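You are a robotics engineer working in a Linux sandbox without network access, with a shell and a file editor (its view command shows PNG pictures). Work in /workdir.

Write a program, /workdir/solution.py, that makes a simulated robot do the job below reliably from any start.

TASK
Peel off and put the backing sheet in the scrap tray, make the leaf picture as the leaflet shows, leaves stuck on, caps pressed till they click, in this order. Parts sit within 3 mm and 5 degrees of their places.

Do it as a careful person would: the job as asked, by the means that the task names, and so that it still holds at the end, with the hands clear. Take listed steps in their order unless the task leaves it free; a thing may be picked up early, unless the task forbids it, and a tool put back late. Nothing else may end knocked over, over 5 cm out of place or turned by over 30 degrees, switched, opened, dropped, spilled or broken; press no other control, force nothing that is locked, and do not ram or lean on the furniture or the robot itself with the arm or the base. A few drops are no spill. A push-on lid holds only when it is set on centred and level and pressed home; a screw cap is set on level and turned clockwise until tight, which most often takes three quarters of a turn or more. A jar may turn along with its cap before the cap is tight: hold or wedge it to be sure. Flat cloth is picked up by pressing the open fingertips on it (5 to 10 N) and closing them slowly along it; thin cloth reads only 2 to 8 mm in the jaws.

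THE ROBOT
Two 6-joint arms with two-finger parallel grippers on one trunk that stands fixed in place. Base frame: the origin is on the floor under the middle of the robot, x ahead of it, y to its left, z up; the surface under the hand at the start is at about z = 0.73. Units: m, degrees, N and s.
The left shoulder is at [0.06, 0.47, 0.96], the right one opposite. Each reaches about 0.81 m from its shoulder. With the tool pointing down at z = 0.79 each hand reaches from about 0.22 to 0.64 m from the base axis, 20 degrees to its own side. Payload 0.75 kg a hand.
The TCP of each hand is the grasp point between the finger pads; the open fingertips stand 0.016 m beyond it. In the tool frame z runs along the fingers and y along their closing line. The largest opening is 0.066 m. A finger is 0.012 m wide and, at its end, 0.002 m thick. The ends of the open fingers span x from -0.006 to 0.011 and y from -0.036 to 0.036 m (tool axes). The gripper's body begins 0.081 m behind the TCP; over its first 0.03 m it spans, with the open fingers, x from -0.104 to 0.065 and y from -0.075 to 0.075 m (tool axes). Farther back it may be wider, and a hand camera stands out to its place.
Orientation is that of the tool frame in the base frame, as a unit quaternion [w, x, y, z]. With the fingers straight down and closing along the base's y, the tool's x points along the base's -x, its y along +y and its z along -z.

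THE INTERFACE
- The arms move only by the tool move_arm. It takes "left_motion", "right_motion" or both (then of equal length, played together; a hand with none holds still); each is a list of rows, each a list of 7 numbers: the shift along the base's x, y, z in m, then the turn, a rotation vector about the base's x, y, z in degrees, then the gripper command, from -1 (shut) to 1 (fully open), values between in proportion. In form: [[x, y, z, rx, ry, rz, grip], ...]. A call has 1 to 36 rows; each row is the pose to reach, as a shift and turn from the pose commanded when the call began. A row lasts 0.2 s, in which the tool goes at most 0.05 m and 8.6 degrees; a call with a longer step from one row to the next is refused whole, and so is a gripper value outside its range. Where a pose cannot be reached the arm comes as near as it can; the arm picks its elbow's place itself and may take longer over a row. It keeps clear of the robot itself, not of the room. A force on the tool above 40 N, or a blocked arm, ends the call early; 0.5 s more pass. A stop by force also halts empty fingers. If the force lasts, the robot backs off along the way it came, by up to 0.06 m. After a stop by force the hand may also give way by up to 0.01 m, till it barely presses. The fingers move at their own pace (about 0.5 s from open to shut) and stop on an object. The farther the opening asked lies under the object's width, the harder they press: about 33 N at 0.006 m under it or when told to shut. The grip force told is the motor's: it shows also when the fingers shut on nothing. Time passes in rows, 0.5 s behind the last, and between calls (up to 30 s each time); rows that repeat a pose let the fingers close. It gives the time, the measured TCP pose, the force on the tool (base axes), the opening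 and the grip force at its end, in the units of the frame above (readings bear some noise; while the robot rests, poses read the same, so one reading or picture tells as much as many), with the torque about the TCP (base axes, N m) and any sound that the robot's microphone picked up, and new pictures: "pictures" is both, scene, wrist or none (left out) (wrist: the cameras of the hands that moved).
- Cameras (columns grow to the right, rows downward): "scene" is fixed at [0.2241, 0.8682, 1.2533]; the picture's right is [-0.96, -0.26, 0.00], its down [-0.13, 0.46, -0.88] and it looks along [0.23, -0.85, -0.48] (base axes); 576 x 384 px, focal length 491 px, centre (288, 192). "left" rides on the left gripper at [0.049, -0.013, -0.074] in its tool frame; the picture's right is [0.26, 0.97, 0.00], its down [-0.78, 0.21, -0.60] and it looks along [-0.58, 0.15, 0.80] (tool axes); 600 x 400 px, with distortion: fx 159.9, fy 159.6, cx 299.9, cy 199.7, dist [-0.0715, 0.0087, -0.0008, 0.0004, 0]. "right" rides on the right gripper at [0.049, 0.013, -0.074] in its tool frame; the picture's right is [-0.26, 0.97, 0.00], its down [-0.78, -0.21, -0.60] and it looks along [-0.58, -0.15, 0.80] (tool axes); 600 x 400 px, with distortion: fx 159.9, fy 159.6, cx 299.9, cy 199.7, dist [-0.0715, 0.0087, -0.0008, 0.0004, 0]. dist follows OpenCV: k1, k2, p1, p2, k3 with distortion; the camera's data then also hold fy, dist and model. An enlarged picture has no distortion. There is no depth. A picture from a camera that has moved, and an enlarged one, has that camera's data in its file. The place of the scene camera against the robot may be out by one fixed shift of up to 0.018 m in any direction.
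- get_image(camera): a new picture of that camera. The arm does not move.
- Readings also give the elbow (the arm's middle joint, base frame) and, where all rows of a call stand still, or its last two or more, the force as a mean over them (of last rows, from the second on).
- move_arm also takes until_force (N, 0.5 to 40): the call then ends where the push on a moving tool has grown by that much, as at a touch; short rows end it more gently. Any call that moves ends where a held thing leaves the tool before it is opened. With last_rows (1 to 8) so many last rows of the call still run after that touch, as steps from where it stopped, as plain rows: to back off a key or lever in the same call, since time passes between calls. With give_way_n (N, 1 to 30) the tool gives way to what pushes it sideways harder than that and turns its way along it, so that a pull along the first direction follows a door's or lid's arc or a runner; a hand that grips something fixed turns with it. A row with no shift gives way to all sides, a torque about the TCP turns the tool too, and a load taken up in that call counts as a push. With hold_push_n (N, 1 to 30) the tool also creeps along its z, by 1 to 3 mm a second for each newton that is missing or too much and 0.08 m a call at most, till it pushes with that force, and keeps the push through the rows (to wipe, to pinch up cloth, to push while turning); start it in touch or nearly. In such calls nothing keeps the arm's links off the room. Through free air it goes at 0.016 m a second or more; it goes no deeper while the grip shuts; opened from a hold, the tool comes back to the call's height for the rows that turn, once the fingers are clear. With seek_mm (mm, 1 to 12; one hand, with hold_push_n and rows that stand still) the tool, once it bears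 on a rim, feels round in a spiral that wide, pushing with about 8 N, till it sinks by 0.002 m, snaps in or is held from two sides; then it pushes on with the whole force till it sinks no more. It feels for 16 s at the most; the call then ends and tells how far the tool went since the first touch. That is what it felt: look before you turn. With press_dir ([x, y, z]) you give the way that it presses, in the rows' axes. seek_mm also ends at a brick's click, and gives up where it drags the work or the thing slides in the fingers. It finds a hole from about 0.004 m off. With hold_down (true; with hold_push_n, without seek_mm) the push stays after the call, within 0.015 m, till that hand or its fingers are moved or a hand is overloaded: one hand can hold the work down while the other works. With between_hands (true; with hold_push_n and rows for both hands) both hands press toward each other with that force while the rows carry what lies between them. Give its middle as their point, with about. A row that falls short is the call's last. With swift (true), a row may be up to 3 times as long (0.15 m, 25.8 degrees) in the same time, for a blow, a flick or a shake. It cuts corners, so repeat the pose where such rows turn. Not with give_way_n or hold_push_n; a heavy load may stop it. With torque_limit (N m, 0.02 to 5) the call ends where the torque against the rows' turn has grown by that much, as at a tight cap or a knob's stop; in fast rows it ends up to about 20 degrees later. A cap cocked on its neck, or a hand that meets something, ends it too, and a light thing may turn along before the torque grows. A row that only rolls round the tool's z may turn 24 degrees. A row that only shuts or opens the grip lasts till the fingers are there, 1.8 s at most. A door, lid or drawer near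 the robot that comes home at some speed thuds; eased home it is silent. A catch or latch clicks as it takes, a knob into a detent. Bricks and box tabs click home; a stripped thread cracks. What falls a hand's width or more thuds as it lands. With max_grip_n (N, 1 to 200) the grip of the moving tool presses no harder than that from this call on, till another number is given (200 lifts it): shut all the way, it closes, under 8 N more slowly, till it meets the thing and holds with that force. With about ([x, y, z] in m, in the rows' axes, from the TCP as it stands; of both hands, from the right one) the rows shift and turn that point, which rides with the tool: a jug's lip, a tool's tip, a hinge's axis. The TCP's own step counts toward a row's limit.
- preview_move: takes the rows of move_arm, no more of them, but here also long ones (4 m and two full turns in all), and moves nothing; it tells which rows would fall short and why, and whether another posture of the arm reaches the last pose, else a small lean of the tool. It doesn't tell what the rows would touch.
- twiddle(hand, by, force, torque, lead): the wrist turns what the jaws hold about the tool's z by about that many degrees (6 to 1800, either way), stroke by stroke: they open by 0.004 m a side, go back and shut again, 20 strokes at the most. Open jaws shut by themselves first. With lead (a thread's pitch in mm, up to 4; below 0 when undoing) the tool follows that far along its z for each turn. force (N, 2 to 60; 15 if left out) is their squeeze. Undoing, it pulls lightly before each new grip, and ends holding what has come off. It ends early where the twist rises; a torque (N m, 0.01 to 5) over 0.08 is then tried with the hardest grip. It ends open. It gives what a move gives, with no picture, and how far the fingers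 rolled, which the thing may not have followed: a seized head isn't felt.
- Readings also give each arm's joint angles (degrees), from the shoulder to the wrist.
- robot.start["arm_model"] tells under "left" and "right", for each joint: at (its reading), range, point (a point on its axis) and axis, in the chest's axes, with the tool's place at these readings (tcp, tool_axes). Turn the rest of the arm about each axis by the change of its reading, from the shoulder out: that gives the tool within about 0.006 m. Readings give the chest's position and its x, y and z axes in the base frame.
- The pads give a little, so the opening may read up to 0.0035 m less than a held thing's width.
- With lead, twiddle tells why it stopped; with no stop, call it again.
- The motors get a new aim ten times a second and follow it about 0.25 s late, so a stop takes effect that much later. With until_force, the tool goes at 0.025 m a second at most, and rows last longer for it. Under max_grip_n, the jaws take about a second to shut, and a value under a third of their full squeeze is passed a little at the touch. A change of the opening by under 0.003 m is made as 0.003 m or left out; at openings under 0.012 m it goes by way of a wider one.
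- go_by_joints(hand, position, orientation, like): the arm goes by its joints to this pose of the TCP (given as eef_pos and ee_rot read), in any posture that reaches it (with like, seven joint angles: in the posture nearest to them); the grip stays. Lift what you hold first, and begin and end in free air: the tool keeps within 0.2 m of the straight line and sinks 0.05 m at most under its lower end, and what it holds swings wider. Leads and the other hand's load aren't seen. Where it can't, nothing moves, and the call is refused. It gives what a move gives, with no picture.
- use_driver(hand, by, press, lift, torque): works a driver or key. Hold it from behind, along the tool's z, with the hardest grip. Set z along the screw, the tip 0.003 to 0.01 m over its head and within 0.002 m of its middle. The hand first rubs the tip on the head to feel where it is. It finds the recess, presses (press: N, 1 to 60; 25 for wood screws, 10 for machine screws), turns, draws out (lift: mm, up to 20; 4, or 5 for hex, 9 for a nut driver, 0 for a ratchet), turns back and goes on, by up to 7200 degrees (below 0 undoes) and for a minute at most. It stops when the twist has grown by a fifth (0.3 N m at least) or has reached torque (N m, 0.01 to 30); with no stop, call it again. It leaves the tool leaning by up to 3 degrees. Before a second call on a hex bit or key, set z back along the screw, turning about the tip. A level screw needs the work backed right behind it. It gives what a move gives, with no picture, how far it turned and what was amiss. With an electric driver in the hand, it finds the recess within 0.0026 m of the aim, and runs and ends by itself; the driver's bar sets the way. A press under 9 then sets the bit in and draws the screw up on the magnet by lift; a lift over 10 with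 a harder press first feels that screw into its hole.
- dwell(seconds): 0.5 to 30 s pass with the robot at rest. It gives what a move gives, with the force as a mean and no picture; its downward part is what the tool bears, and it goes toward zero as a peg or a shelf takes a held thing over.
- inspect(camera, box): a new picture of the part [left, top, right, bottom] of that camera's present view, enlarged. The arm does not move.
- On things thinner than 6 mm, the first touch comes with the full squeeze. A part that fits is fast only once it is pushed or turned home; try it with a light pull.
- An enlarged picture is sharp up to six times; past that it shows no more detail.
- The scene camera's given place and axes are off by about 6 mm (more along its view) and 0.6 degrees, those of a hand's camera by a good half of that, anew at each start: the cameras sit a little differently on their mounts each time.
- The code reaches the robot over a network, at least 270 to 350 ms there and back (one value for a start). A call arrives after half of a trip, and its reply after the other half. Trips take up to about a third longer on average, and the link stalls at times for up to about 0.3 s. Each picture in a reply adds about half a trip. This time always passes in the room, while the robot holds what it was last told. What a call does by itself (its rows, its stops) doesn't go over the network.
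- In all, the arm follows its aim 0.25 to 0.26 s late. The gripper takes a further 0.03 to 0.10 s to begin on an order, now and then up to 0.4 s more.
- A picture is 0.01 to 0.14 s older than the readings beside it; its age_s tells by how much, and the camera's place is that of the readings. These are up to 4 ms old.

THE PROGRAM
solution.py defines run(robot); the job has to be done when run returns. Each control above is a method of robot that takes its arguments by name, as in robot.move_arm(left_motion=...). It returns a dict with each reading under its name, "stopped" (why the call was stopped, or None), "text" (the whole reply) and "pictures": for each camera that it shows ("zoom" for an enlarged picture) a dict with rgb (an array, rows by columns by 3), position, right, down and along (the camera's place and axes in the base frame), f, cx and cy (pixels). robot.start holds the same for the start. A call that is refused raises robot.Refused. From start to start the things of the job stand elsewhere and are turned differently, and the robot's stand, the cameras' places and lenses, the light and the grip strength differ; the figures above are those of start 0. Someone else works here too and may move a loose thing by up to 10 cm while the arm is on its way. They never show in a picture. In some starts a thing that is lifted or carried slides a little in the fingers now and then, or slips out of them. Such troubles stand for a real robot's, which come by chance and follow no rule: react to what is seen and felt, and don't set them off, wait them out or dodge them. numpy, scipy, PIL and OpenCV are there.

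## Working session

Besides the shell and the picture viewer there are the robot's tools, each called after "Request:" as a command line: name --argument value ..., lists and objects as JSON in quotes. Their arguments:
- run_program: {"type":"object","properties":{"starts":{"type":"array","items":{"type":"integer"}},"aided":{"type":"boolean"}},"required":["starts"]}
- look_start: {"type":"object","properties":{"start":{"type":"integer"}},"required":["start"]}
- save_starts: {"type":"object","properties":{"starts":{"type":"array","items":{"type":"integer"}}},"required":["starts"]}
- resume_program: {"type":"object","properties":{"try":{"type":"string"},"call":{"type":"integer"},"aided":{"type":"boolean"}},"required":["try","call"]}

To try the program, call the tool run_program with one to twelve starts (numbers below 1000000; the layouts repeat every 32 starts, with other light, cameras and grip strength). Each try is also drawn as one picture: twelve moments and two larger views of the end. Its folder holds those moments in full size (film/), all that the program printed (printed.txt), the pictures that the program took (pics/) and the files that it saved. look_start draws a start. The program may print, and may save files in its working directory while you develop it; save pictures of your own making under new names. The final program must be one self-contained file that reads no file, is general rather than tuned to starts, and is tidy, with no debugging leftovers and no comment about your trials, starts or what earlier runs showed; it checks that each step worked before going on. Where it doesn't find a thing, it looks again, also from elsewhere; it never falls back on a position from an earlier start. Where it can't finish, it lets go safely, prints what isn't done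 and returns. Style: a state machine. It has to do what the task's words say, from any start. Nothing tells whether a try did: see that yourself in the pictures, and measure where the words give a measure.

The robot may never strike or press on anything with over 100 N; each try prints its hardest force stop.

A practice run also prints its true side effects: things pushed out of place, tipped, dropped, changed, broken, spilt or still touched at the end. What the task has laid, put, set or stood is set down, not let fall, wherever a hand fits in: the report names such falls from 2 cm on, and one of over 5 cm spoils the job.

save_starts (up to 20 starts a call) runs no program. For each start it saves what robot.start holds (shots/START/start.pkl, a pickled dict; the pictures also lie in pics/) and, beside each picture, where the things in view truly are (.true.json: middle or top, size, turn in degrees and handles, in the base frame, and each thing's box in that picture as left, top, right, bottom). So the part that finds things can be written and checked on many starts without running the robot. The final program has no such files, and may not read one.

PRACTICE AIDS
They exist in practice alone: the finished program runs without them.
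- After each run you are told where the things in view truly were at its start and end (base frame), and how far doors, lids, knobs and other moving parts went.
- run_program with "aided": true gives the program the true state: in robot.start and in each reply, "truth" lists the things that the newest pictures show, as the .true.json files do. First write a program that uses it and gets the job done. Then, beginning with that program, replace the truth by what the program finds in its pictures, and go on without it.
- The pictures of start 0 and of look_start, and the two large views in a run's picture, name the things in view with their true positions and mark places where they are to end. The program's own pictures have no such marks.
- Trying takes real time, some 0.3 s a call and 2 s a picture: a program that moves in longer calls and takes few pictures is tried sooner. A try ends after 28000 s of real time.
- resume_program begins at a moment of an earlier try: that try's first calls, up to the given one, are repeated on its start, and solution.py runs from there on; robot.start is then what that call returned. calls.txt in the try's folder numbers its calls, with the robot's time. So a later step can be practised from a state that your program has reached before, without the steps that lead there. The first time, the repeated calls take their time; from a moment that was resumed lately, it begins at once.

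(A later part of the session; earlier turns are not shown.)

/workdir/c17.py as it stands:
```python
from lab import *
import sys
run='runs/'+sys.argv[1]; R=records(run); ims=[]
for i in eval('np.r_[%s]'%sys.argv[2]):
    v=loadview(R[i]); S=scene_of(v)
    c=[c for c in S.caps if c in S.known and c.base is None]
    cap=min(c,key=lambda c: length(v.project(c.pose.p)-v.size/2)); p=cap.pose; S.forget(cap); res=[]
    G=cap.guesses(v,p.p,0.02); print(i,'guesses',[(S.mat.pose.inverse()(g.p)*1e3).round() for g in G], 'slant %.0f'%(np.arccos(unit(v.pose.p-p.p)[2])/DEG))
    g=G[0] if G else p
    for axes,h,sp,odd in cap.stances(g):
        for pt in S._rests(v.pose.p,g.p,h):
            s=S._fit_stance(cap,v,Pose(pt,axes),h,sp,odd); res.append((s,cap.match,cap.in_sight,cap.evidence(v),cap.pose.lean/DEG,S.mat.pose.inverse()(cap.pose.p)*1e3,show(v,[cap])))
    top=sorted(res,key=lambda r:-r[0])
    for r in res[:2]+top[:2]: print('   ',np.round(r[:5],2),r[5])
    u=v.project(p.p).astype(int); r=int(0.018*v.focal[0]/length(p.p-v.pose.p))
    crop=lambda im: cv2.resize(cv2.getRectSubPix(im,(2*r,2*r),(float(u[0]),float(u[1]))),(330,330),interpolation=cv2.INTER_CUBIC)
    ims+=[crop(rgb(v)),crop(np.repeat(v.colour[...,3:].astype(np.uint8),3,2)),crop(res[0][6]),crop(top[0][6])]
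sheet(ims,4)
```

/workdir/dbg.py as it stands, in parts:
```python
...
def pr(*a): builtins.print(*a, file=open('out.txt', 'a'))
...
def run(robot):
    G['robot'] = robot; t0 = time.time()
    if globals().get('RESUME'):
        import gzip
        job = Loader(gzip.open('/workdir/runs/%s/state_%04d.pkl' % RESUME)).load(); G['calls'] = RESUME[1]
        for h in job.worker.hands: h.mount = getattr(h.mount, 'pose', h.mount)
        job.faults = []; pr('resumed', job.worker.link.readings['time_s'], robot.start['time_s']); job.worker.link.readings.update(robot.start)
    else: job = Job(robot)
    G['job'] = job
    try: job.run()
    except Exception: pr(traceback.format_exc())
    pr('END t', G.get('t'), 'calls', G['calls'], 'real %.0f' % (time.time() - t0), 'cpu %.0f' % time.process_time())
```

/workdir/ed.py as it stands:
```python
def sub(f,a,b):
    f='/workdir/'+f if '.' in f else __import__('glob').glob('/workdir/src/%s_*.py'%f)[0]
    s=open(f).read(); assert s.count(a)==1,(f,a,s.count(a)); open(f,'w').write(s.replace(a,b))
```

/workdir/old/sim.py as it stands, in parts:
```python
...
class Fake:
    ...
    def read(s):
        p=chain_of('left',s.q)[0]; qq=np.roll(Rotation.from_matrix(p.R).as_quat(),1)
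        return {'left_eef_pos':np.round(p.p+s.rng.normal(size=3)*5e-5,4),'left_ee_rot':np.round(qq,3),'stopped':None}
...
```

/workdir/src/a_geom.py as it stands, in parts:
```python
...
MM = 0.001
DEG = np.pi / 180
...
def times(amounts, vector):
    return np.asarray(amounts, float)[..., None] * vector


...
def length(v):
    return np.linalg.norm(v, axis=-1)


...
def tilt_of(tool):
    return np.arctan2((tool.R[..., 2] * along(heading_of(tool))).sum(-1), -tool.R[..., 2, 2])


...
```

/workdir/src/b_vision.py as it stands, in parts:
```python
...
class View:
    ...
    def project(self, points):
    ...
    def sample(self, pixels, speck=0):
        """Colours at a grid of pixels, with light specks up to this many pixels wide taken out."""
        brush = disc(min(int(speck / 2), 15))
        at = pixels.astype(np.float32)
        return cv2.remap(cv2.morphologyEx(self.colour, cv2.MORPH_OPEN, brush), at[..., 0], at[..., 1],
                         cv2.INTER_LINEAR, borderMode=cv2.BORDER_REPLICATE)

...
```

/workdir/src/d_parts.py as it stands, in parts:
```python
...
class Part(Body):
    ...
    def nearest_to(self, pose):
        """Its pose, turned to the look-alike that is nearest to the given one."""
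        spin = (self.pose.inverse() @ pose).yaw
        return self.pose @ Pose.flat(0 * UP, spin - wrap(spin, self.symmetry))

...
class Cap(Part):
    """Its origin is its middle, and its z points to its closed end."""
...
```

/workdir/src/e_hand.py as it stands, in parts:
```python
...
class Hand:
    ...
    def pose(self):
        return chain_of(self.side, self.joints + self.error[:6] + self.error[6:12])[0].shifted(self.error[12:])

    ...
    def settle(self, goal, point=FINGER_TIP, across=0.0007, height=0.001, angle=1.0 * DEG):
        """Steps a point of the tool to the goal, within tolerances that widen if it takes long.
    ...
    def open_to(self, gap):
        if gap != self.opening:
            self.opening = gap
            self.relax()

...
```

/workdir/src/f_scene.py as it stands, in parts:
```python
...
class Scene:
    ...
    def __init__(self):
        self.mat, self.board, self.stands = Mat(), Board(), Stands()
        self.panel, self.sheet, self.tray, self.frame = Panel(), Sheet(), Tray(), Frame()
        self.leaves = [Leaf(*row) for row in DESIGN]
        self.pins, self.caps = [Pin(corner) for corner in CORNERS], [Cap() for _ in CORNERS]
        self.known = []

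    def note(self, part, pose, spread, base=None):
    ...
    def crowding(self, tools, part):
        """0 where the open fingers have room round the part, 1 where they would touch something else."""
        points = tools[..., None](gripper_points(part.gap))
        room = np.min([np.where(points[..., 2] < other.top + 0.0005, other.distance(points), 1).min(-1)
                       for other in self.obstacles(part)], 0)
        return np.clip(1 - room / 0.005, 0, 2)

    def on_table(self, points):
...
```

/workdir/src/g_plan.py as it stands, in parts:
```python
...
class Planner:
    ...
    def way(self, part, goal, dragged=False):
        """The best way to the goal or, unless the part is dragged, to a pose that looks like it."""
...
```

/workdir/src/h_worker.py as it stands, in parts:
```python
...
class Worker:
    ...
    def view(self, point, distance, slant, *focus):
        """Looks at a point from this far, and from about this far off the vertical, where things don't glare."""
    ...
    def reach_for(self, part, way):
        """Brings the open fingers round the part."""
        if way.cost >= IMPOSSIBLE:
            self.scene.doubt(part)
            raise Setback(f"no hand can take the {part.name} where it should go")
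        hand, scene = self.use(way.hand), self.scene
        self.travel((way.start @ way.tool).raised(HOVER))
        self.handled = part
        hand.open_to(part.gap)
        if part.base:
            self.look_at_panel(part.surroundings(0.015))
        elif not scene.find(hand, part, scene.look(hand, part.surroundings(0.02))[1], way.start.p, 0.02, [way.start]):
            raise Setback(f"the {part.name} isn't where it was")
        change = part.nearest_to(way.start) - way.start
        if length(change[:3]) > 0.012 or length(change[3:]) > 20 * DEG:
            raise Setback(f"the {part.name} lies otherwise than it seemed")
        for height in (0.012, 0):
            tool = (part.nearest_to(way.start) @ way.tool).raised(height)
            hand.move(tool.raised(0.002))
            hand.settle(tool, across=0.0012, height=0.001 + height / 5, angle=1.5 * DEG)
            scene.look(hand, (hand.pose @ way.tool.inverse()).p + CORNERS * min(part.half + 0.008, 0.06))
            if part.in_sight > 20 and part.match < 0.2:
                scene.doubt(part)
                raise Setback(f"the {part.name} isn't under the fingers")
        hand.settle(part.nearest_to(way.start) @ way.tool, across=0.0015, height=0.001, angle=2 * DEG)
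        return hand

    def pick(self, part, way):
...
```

View /tmp/m.png

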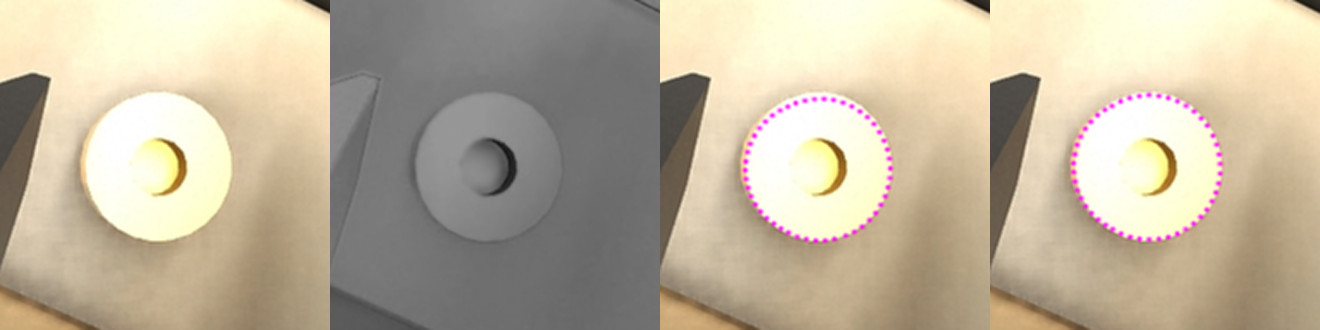

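```bash
cd /workdir; sed -n 120,175p src/a_geom.py; python - <<'E'
from ed import sub
sub('d','''        inner, outer = view.sample(view.project(edges.points + times([[-0.0015], [0.0012]], edges.outward)))[..., 3]
        return np.mean(outer < 0.6 * np.median(inner) + 0.4 * np.median(outer))
''','''        blueness = view.sample(view.project(edges.points + times([[-0.0015], [0.0012]], edges.outward)))[..., 3]
        inner, outer = np.median(blueness, 1)
        return np.mean(blueness[1] < min(0.6 * inner + 0.4 * outer, 0.8 * outer))
''')
sub('d','''    contrast = np.array([[0.0, 0.0, 0.0, 1.0], [0.0, -0.3, 0.0, 0.0]])
    profile = MM * np.array([(7.37, -5.9), (7.37, 3.9), (4.4, 5.9)])
''','''    profile = MM * np.array([(7.37, -5.9), (7.37, 3.9), (4.4, 5.9)])

    @property
    def contrast(self):
        """When it lies upside down, its flat end may glare."""
        glare = self.pose.lean > 150 * DEG
        return np.array([[0.0, 0.0, 0.0, 1.0], [0.0, -0.3 - 0.5 * glare, -0.5 * glare, 0.0]])
''')
sub('d','''    contrast = Cap.contrast[:1]
''','''    contrast = np.array([[0.0, 0.0, 0.0, 1.0]])
''')
sub('d','''    """The hole in the open end of a cap; its wall is darker than its rim."""''','''    """The hole in the open end of a cap; it is darker or yellower than its rim."""''')
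sub('d','''    contrast = np.array([[0.2, 0.8, 0.0, 0.0]])
''','''    contrast = np.array([[0.2, 0.8, 0.0, 0.0], [0.0, 0.0, 0.0, 1.0]])
''')
E
export OMP_NUM_THREADS=1 OPENBLAS_NUM_THREADS=1; python c17.py 046_start132 138,198,206,210;  python c17.py 040_start28 102; python c17.py 045_start100 228; python c17.py 042_start4 128,188;  python c8.py 044 045 046 040_start28 041 042_start4
```

```text
    @property
    def lean(self):
        """Angle between the z axis and the vertical."""
        return np.arccos(np.clip(self.R[..., 2, 2], -1, 1))


# ---------------------------------------------------------------- the arm

SHOULDER = {"left": np.array([0.06, 0.47, 0.96]), "right": np.array([0.06, -0.47, 0.96])}
UPPER_ARM = np.array([0.06, 0.0, 0.3])
FOREARM = 0.3
HAND_LENGTH = 0.1998
POINTING_DOWN = np.diag([-1.0, 1.0, -1.0])


def tool_axes(heading, tilt=0.0):
    """Fingers down, closing line level, then leaning by tilt toward heading."""
    return turn(times(heading, UP)) @ turn(times(tilt, -LEFT)) @ POINTING_DOWN


def heading_of(tool):
    return bearing(np.cross(tool.R[..., 1], UP))


def tilt_of(tool):
    return np.arctan2((tool.R[..., 2] * along(heading_of(tool))).sum(-1), -tool.R[..., 2, 2])


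def joints_of(side, tool):
    """Waist, shoulder, elbow and the three wrist angles that give a tool pose."""
    wrist = tool.p - HAND_LENGTH * tool.R[..., 2] - SHOULDER[side]
    upper = length(UPPER_ARM)
    span = np.clip(length(wrist), 0.05, upper + FOREARM - 1e-7)
    line = np.arctan2(length(wrist[..., :2]), wrist[..., 2])
    at_shoulder = np.arccos((upper ** 2 + span ** 2 - FOREARM ** 2) / (2 * upper * span))
    forearm = line + np.arccos((FOREARM ** 2 + span ** 2 - upper ** 2) / (2 * FOREARM * span))
    shoulder = line - at_shoulder - np.arctan2(UPPER_ARM[0], UPPER_ARM[2])
    m = turn(times(forearm, -LEFT)) @ turn(times(bearing(wrist), -UP)) @ tool.R
    return np.stack([bearing(wrist), shoulder, forearm - shoulder, bearing(m[..., 2]),
                     np.arccos(np.clip(m[..., 2, 2], -1, 1)), np.arctan2(m[..., 2, 1], -m[..., 2, 0])], -1)


def chain_of(side, joints):
    """Tool pose at these joint angles, and the twist of the tool (rows) per radian of each joint (columns)."""
    links = (0 * UP, UPPER_ARM, FOREARM * UP, 0 * UP, 0 * UP, HAND_LENGTH * UP)
    point, axes, hinges = SHOULDER[side], np.eye(3), []
    for angle, axis, link in zip(np.moveaxis(joints, -1, 0), (UP, LEFT, LEFT, UP, LEFT, UP), links):
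        axes = axes @ turn(times(angle, axis))
        hinges.append((point, axes @ axis))
        point = point + axes @ link
    return Pose(point, axes), np.stack([np.concatenate([np.cross(a, point - p), a], -1) for p, a in hinges], -1)
138 guesses [] slant 7
    [ 0.22  0.22 48.    0.    0.  ] [-142.07  377.33   -4.  ]
    [  1.     0.84  48.     0.24 180.  ] [-142.51  377.46   -4.  ]
    [  1.     0.84  48.     0.24 180.  ] [-142.51  377.46   -4.  ]
    [ 0.22  0.22 48.    0.    0.  ] [-142.07  377.33   -4.  ]
198 guesses [] slant 7
    [ 0.27  0.27 48.    0.    0.  ] [-141.51  378.55   -4.  ]
    [  0.96   0.82  48.     0.22 180.  ] [-141.8   378.55   -4.  ]
    [  0.96   0.82  48.     0.22 180.  ] [-141.8   378.55   -4.  ]
    [ 0.27  0.27 48.    0.    0.  ] [-141.51  378.55   -4.  ]
206 guesses [] slant 6
    [ 0.4  0.4 48.   0.   0. ] [-139.51  378.8    -4.  ]
    [  0.94   0.78  48.     0.19 180.  ] [-139.64  378.76   -4.  ]
    [  0.94   0.78  48.     0.19 180.  ] [-139.64  378.76   -4.  ]
    [ 0.4  0.4 48.   0.   0. ] [-139.51  378.8    -4.  ]
210 guesses [] slant 6
    [ 0.3  0.3 48.   0.   0. ] [-138.8   379.06   -4.  ]
    [  0.9    0.72  48.     0.22 180.  ] [-139.1  379.    -4. ]
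    [  0.9    0.72  48.     0.22 180.  ] [-139.1  379.    -4. ]
    [ 0.3  0.3 48.   0.   0. ] [-138.8   379.06   -4.  ]
102 guesses [array([-257.,  -87.,    2.])] slant 3
    [ 0.57  0.65 35.   -0.08  0.  ] [-254.33  -84.78   -4.  ]
    [  1.12   0.96  35.     0.42 180.  ] [-254.25  -84.63   -4.  ]
    [  1.12   0.96  35.     0.42 180.  ] [-254.25  -84.63   -4.  ]
    [ 0.57  0.65 35.   -0.08  0.  ] [-254.33  -84.78   -4.  ]
228 guesses [] slant 6
    [ 0.37  0.37 48.    0.    0.  ] [-140.98  378.64   -4.  ]
    [  0.92   0.76  48.     0.2  180.  ] [-141.23  378.51   -4.  ]
    [  0.92   0.76  48.     0.2  180.  ] [-141.23  378.51   -4.  ]
    [ 0.37  0.37 48.    0.    0.  ] [-140.98  378.64   -4.  ]
128 guesses [] slant 6
    [ 0.24  0.24 48.    0.    0.  ] [-141.28  378.78   -4.  ]
    [  0.84   0.72  48.     0.19 180.  ] [-141.71  378.8    -4.  ]
    [  0.84   0.72  48.     0.19 180.  ] [-141.71  378.8    -4.  ]
    [ 0.24  0.24 48.    0.    0.  ] [-141.28  378.78   -4.  ]
188 guesses [] slant 7
    [ 0.28  0.28 48.    0.    0.  ] [-140.01  379.27   -4.  ]
    [  0.85   0.7   48.     0.2  180.  ] [-140.32  379.14   -4.  ]
    [  0.85   0.7   48.     0.2  180.  ] [-140.32  379.14   -4.  ]
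    [ 0.28  0.28 48.    0.    0.  ] [-140.01  379.27   -4.  ]
044_start80 144 was l  0 -> l  0 b   0 s0.00 m0.00 o0.00 | l 90 s-0.08 m0.00 o0.00 CHANGED
045_start100 146 was l  0 -> l  0 b   0 s0.15 m0.15 o0.00 | l 90 s0.07 m0.15 o0.00 CHANGED
045_start106 152 was l 90 -> l  0 b   0 s0.69 m0.69 o0.00 | l 90 s0.42 m0.50 o0.00 CHANGED
045_start106 154 was l180 -> l  0 b   0 s0.74 m0.74 o0.00 | l180 s0.31 m0.68 o0.00 CHANGED
045_start106 172 was l 90 -> l  0 b   0 s0.68 m0.68 o0.00 | l 90 s0.38 m0.46 o0.00 CHANGED
045_start106 174 was l180 -> l  0 b   0 s0.76 m0.76 o0.00 | l 90 s0.33 m0.41 o0.00 CHANGED
045_start106 192 was l 90 -> l  0 b   0 s0.66 m0.66 o0.00 | l 90 s0.38 m0.46 o0.00 CHANGED
045_start106 194 was l180 -> l  0 b   0 s0.74 m0.74 o0.00 | l 90 s0.35 m0.43 o0.00 CHANGED
045_start108 102 was l 31 -> l 34 b 177 s0.65 m0.79 o0.00 | l 34 s0.36 m0.74 o0.00 CHANGED
045_start108 106 was l  0 -> l 34 b 175 s0.65 m0.75 o0.00 | l  0 s0.44 m0.63 o0.27 CHANGED
045_start94 100 was l  0 -> l 90 b   0 s-0.12 m0.00 o0.06 | l 90 s-0.15 m0.02 o0.11 CHANGED
046_start132 138 was l  0 -> l180 b   0 s1.00 m0.84 o0.00 | l  0 s0.22 m0.22 o0.00 CHANGED
046_start140 134 was l  0 -> l  0 b   0 s0.00 m0.00 o0.00 | l 90 s-0.08 m0.00 o0.00 CHANGED
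042_start4 128 was l  0 -> l180 b   0 s0.84 m0.72 o0.00 | l  0 s0.24 m0.24 o0.00 CHANGED
229 [0.61 0.72 0.8 ] [0.22 0.32 0.39]
```

```bash
cd /workdir; python - <<'E'
from ed import sub
sub('f','''        """0 where the open fingers have room round the part, 1 where they would touch something else."""
''','''        """0 where the open fingers have room round the part, 1 where they would touch something else.

        It is in between where a reach with much the same tilt has failed."""
''')
sub('f','''        return np.clip(1 - room / 0.005, 0, 2)
''','''        failures = sum((length(tools.p - tool.p) < 0.03) & (np.abs(tilt_of(tools) - tilt_of(tool)) < 15 * DEG)
                       for tool in self.failed_reaches)
        return np.maximum(np.clip(1 - room / 0.005, 0, 2), 0.85 * (1 - 0.6 ** failures))
''')
sub('f','''        self.known = []
''','''        self.known, self.failed_reaches = [], []
''')
sub('h','''        self.handled = part
        hand.open_to(part.gap)
''','''        self.handled = part
        scene.failed_reaches.append(way.start @ way.tool)
        hand.open_to(part.gap)
''')
sub('h','''        hand.settle(part.nearest_to(way.start) @ way.tool, across=0.0015, height=0.001, angle=2 * DEG)
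''','''        hand.settle(part.nearest_to(way.start) @ way.tool, across=0.0015, height=0.001, angle=2 * DEG)
        scene.failed_reaches.pop()
''')
s=open('dbg.py').read()
s=s.replace("job.faults = []; pr(","job.faults = []; job.scene.failed_reaches = getattr(job.scene, 'failed_reaches', []); pr(")
open('dbg.py','w').write(s)
E
grep -v -E "nofind|nudge" runs/046_start136/out.txt | cut -c1-170 | grep -B12 -A4 -E "Setback: the (red|orange)"; grep -v -E "nofind" runs/046_start138/out.txt | cut -c1-170 | grep -B20 -A2 -E "Setback: the right"; python c18.py 046
```

```text
    find scrap tray 0.90/129 [  -0. -245.   19.] y-0 l0 0.1s
    find backing sheet 0.84/130 [  -2. -247.    3.] y-0 l0 0.3s
LAY_LEAF c90 t149.8 
  REACH_FOR c90 t149.8 red leaf right cost 0.84 tilt 36>36 head 6>43 to [ 1. -1. 12.] y25 l0
      look 30 r [ 0.2  0.7  0.2  0.4 -0.1 -0.3] mat0.66/82 pan0.84/138 fra0.92/43 ora0.63/66 pur0.52/113 red0.55/163 gre0.66/99 cap0.61/67 scr0.70/61 
    find red leaf 0.55/92 [-170.   45.   13.] y-12 l0 1.1s
      look 32 r [ 0.3  0.3 -0.   0.1 -0.2 -0.2] mat0.70/130 pan0.81/126 pin0.88/30 ora0.60/66 pur0.51/63 gre0.62/54 cap0.44/52 scr0.67/56 red0.54/147 
      look 34 r [-0.3 -0.2 -0.3 -0.1 -0.1 -0.1] mat0.64/107 pan0.73/83 pin0.92/33 fra0.94/26 ora0.56/65 pur0.53/47 gre0.40/27 cap0.42/56 scr0.64/54 red0.44/143 
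    picked gap 0.0416 [ 0.5 -0.2  0.9 -0.   0.2  0.1]
      look 36 r [-0.8 -0.4 -0.6 -0.1 -0.1 -0.1] mat0.86/100 pan0.88/88 fra0.95/29 red0.26/66 H[0. 0. 0. 0. 0. 0.]
      look 38 r [ 0.7  0.3  0.6 -0.  -0.2 -0.1] mat0.97/103 pan0.86/68 pin0.66/17 red0.29/56 H[0. 0. 0. 0. 0. 0.]
      look 40 r [ 0.6 -0.7  0.5 -0.2 -0.2 -0. ] mat0.95/89 pan0.81/118 red0.18/160 
!! Setback: the red leaf doesn't show at its place
  BACK_OFF c120 t191.9 
LAY_LEAF c121 t195.1 
      look 42 r [ 1.4 -1.2  1.   0.2 -0.  -0.4] mat0.87/230 pan0.88/221 fra0.76/354 scr0.75/125 bac0.94/94 
    find red leaf 0.73/95 [ 8.  2. 12.] y8 l0 4.3s
--
    placed green leaf 0.34 [-0.7  0.8 -0.2]
     press 12 [ 0.1 -0.2  1.4  0.  -0.3  0. ] [-5.4, -6.0, 17.9]
      look 78 r [0.  0.  0.1 0.  0.  0.1] mat0.98/60 pan0.95/126 pin0.79/16 fra0.69/70 scr0.65/81 bac0.98/73 red0.72/62 gre0.64/173 
    placed green leaf 0.31 [-0.5  0.8 -0.1]
LAY_LEAF c234 t353.2 
  REACH_FOR c234 t353.2 orange leaf right cost 0.23 tilt 24>24 head -12>20 to [-81.  -2.  12.] y40 l0
      look 80 r [-0.  -0.7 -0.  -0.   0.1  0.1] mat0.78/31 pan0.68/125 fra0.68/35 ora0.66/192 pur0.55/120 scr0.57/69 bac0.96/40 
    find orange leaf 0.73/101 [-169. -135.   13.] y8 l0 0.6s
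      look 82 r [ 0.4  0.1 -0.  -0.  -0.1  0.1] pan0.84/98 pur0.61/81 scr0.45/87 bac0.91/39 ora0.67/182 
      look 84 r [-0.2 -0.2 -0.5 -0.2  0.1  0.2] pan0.66/73 pin0.85/31 pur0.60/73 scr0.55/68 bac0.90/38 ora0.67/181 
    picked gap 0.0563 [ 0.3 -0.  -0.1  0.4  0.   0. ]
      look 86 r [-0.8  0.7  0.3  0.   0.4  0.5] mat0.95/63 pan0.91/147 pin0.09/2 scr0.47/52 bac0.97/29 red0.69/76 gre0.65/37 ora0.10/81 H[0. 0. 0. 0. 0. 0.]
!! Setback: the orange leaf has shifted in the fingers
  BACK_OFF c252 t380.1 
LAY_LEAF c259 t393.6 
      look 88 r [-0.9 -0.6  0.6  0.1  0.3  0.1] mat0.91/47 pan0.95/142 fra0.85/37 pur0.59/119 scr0.79/159 bac0.65/148 gre0.69/30 
    find orange leaf 0.65/101 [-172. -137.   13.] y42 l0 2.2s
        nudge miss [ 1.3 -0.3  0.2 -0.4  1.3  0.7] want [-2.  0.  0.  3. -2. -4.] got [ 0. -0.  1. -3.  0.  2.] sag [  3.  -4. -11. -20.   9.  18.] F [-4.5, -5.9, -1.2]
        nudge miss [ 0.9  0.1 -0.1 -0.4  1.3  0.6] want [-2.  0.  0.  3. -3. -4.] got [-1. -0.  0.  2. -0. -3.] sag [  3.  -4. -11. -20.   8.  18.] F [1.8, 2.5, -1.9]
        nudge miss [ 0.7  0.1  1.6 -0.2  1.   0.5] want [-1. 10. -6.  4.  3. -3.] got [-1.  3. -4.  8.  3. -9.] sag [  3.  -4. -11. -22.   8.  20.] F [-10.3, -13.9, 3.5]
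        nudge miss [0.4 0.4 0.7 0.2 1.  0.5] want [-1.  0. -7.  3.  6. -3.] got [ 0.  0. -3. -1.  6. -1.] sag [  3.  -4. -11. -20.   7.  20.] F [-3.9, -5.5, -0.3]
      look 164 r [ 1.1  0.6  0.9  0.3 -0.2 -0.2] mat0.97/37 pin0.35/13 scr0.66/46 cap0.80/25 H[ 0.3 -0.  -1.9  0.  -0.4 -0. ]
    sink 6 [ 0.8  0.2 11.2 -0.  -1.  -0.6] [ 1.8  2.3  8.4  0.8 -1.4 -0.8]
      SLOW settle
        start [-1.5 -1.5  0.6  0.1  0.2  0.4] joints [ 51.2  53.5  65.2 -15.   26.9  23.7]
        nudge miss [-1.9 -0.8 -2.1  0.   0.3  0.9] want [  0. -11.   0.   7.  10.  -5.] got [ 0. -4.  2. -6.  2.  9.] sag [  4.  -4. -10. -22.   8.  23.] F [10.3, 13.6, -
        nudge miss [-1.4 -0.1 -1.8  0.2  0.1  0.9] want [ 0. 10.  0.  9.  5. -8.] got [-0. -0.  0.  2.  3. -2.] sag [  4.  -4. -11. -20.   8.  21.] F [0.2, 0.8, 1.4]
        nudge miss [-1.1  0.5 -0.8  0.2  0.1  0.9] want [ 0. 10.  0.  7.  2. -7.] got [-0.  0.  2. -1. -2.  1.] sag [  4.  -3. -11. -17.   9.  18.] F [-1.4, -1.8, 4.3]
        nudge miss [ 1.  -0.4 -0.1  0.3 -0.4  0.4] want [ 0.  0.  0.  8.  0. -8.] got [ -0.   0.  -1.  15.   3. -17.] sag [  4.  -3. -11. -20.   8.  21.] F [1.5, 0.5, -2.
        nudge miss [-0.2  1.3 -0.   0.8 -0.   0.4] want [ 0.  0.  0. -7.  0.  1.] got [  0.  -0.   1. -11.   2.   7.] sag [  4.  -3. -11. -18.   8.  19.] F [1.6, -0.1, -2
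        nudge miss [ 0.3  1.  -0.   0.5 -0.2  0.5] want [ 0.  0.  0.  5. -4. -3.] got [ 0. -1.  1.  2. -2.  0.] sag [  4.  -3. -12. -18.   7.  18.] F [-3.0, -4.1, -0.3]
        nudge miss [ 0.2  0.9 -0.2  0.5 -0.2  0.5] want [ 0.  0.  0.  0. -4. -1.] got [-0.  0. -1.  0.  0. -0.] sag [  4.  -3. -11. -18.   6.  18.] F [-2.7, -4.4, -1.3]
        nudge miss [ 0.2 -1.9 -1.2 -0.  -0.   0.1] want [ 0.  0.  0.  2. -4. -2.] got [ 0.  1. -2.  7. -5. -8.] sag [  4.  -3. -11. -20.   7.  20.] F [4.6, 6.4, -0.2]
        nudge miss [-0.8 -1.  -1.8  0.2  0.3  0.2] want [ 0.  0.  0. -6.  6.  2.] got [ 0. -1.  1. -9.  0.  6.] sag [  4.  -3. -11. -19.   9.  18.] F [5.8, 6.3, -2.3]
        nudge miss [-0.5 -0.6 -1.3  0.4 -0.   0.1] want [ 0. 10.  0.  3.  4.  0.] got [-1.  1. -2.  7.  4. -8.] sag [  4.  -3. -10. -20.   8.  21.] F [-0.6, -0.7, 2.8]
        nudge miss [ 0.5  0.3  2.7  0.6 -0.2  0.2] want [ 0. 10.  0.  0.  0.  0.] got [ 1.  3.  1. -3. -0.  4.] sag [  4.  -4. -11. -19.   8.  20.] F [-5.1, -5.3, 2.7]
        nudge miss [ 1.3  1.5  3.4  0.9 -0.4  0.3] want [  0. -11.   0.  -2.   0.   0.] got [ 0. -1.  2. -2.  3.  3.] sag [  4.  -4. -11. -19.   8.  19.] F [1.7, 1.9, -8.
!! Setback: the right hand doesn't get where it should
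  BACK_OFF c568 t803.7 
PRESS_CAP c574 t815.3 
('green', 12) 3 gap 56.2-56.4 maxturn 0.2 ['24', '30'] []
('green', 16) 3 gap 56.2-56.4 maxturn 0.5 ['36'] []
('green', 24) 1 gap 56.3-56.3 maxturn 0.1 ['30'] []
('green', 40) 1 gap 51.8-51.8 maxturn 0.1 ['36'] []
('green', 72) 1 gap 54.2-54.2 maxturn 0.3 ['24'] []
('green', 124) 1 gap 52.2-52.2 maxturn 0.1 ['0'] []
('green', 128) 1 gap 52.0-52.0 maxturn 0.2 ['6'] []
('green', 152) 1 gap 50.6-50.6 maxturn 0.1 ['36'] []
('green', 172) 1 gap 47.0-47.0 maxturn 0.6 ['42'] []
('green', 176) 1 gap 47.0-47.0 maxturn 0.4 ['30'] [('046_start134', '30', 0.047, 'eaf lies off its place')]
('orange', 32) 1 gap 50.4-50.4 maxturn 0.0 ['6'] []
('orange', 56) 2 gap 51.9-52.2 maxturn 0.5 ['0'] []
('orange', 108) 2 gap 54.3-54.3 maxturn 0.1 ['18'] []
('orange', 112) 1 gap 54.4-54.4 maxturn 0.1 ['0'] []
('orange', 116) 1 gap 54.4-54.4 maxturn 0.2 ['6'] []
('orange', 120) 3 gap 54.2-54.4 maxturn 0.4 ['24', '30'] []
('orange', 124) 3 gap 54.2-54.4 maxturn 0.7 ['30'] [('046_start134', '30', 0.0544, 'eaf lies off its place')]
('orange', 136) 1 gap 51.6-51.6 maxturn 0.4 ['12'] []
('orange', 144) 1 gap 51.7-51.7 maxturn 0.1 ['24'] [('046_start143', '24', 0.0517, 'stopped in row 1 (left')]
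('orange', 160) 2 gap 56.3-56.3 maxturn 0.1 ['18', '24'] [('046_start136', '24', 0.0563, 'shifted in the fingers')]
('purple', 0) 2 gap 48.8-48.9 maxturn 0.3 ['6'] []
('purple', 4) 4 gap 48.7-48.9 maxturn 0.8 ['18', '30'] []
('purple', 8) 3 gap 48.7-49.0 maxturn 0.4 ['0', '18'] [('046_start129', '18', 0.0487, 'eaf lies off its place')]
('purple', 24) 1 gap 49.1-49.1 maxturn 0.1 ['12'] []
('purple', 56) 2 gap 57.0-57.0 maxturn 0.0 ['0', '6'] []
('purple', 180) 1 gap 48.8-48.8 maxturn 0.0 ['12'] []
('red', 16) 1 gap 41.6-41.6 maxturn 0.0 ['36'] [('046_start136', '36', 0.0416, "sn't show at its place")]
('red', 20) 1 gap 44.8-44.8  ['36'] [('046_start136', '36', 0.0448, ' stopped in row 5 (rig')]
('red', 52) 1 gap 48.3-48.3 maxturn 0.5 ['24'] []
('red', 120) 2 gap 56.9-57.0 maxturn 0.3 ['18', '30'] []
('red', 124) 1 gap 57.0-57.0 maxturn 0.1 ['18'] []
('red', 128) 1 gap 57.0-57.0 maxturn 0.2 ['24'] []
('red', 132) 1 gap 56.4-56.4  ['6'] [('046_start132', '6', 0.0564, 'stopped in row 3 (left')]
('red', 136) 3 gap 56.3-56.6 maxturn 0.2 ['0', '12', '18'] []
('red', 140) 1 gap 56.6-56.6 maxturn 0.6 ['18'] []
('red', 160) 2 gap 49.1-49.2 maxturn 0.4 ['12'] []
('red', 172) 1 gap 49.0-49.0 maxturn 0.2 ['42'] []
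```

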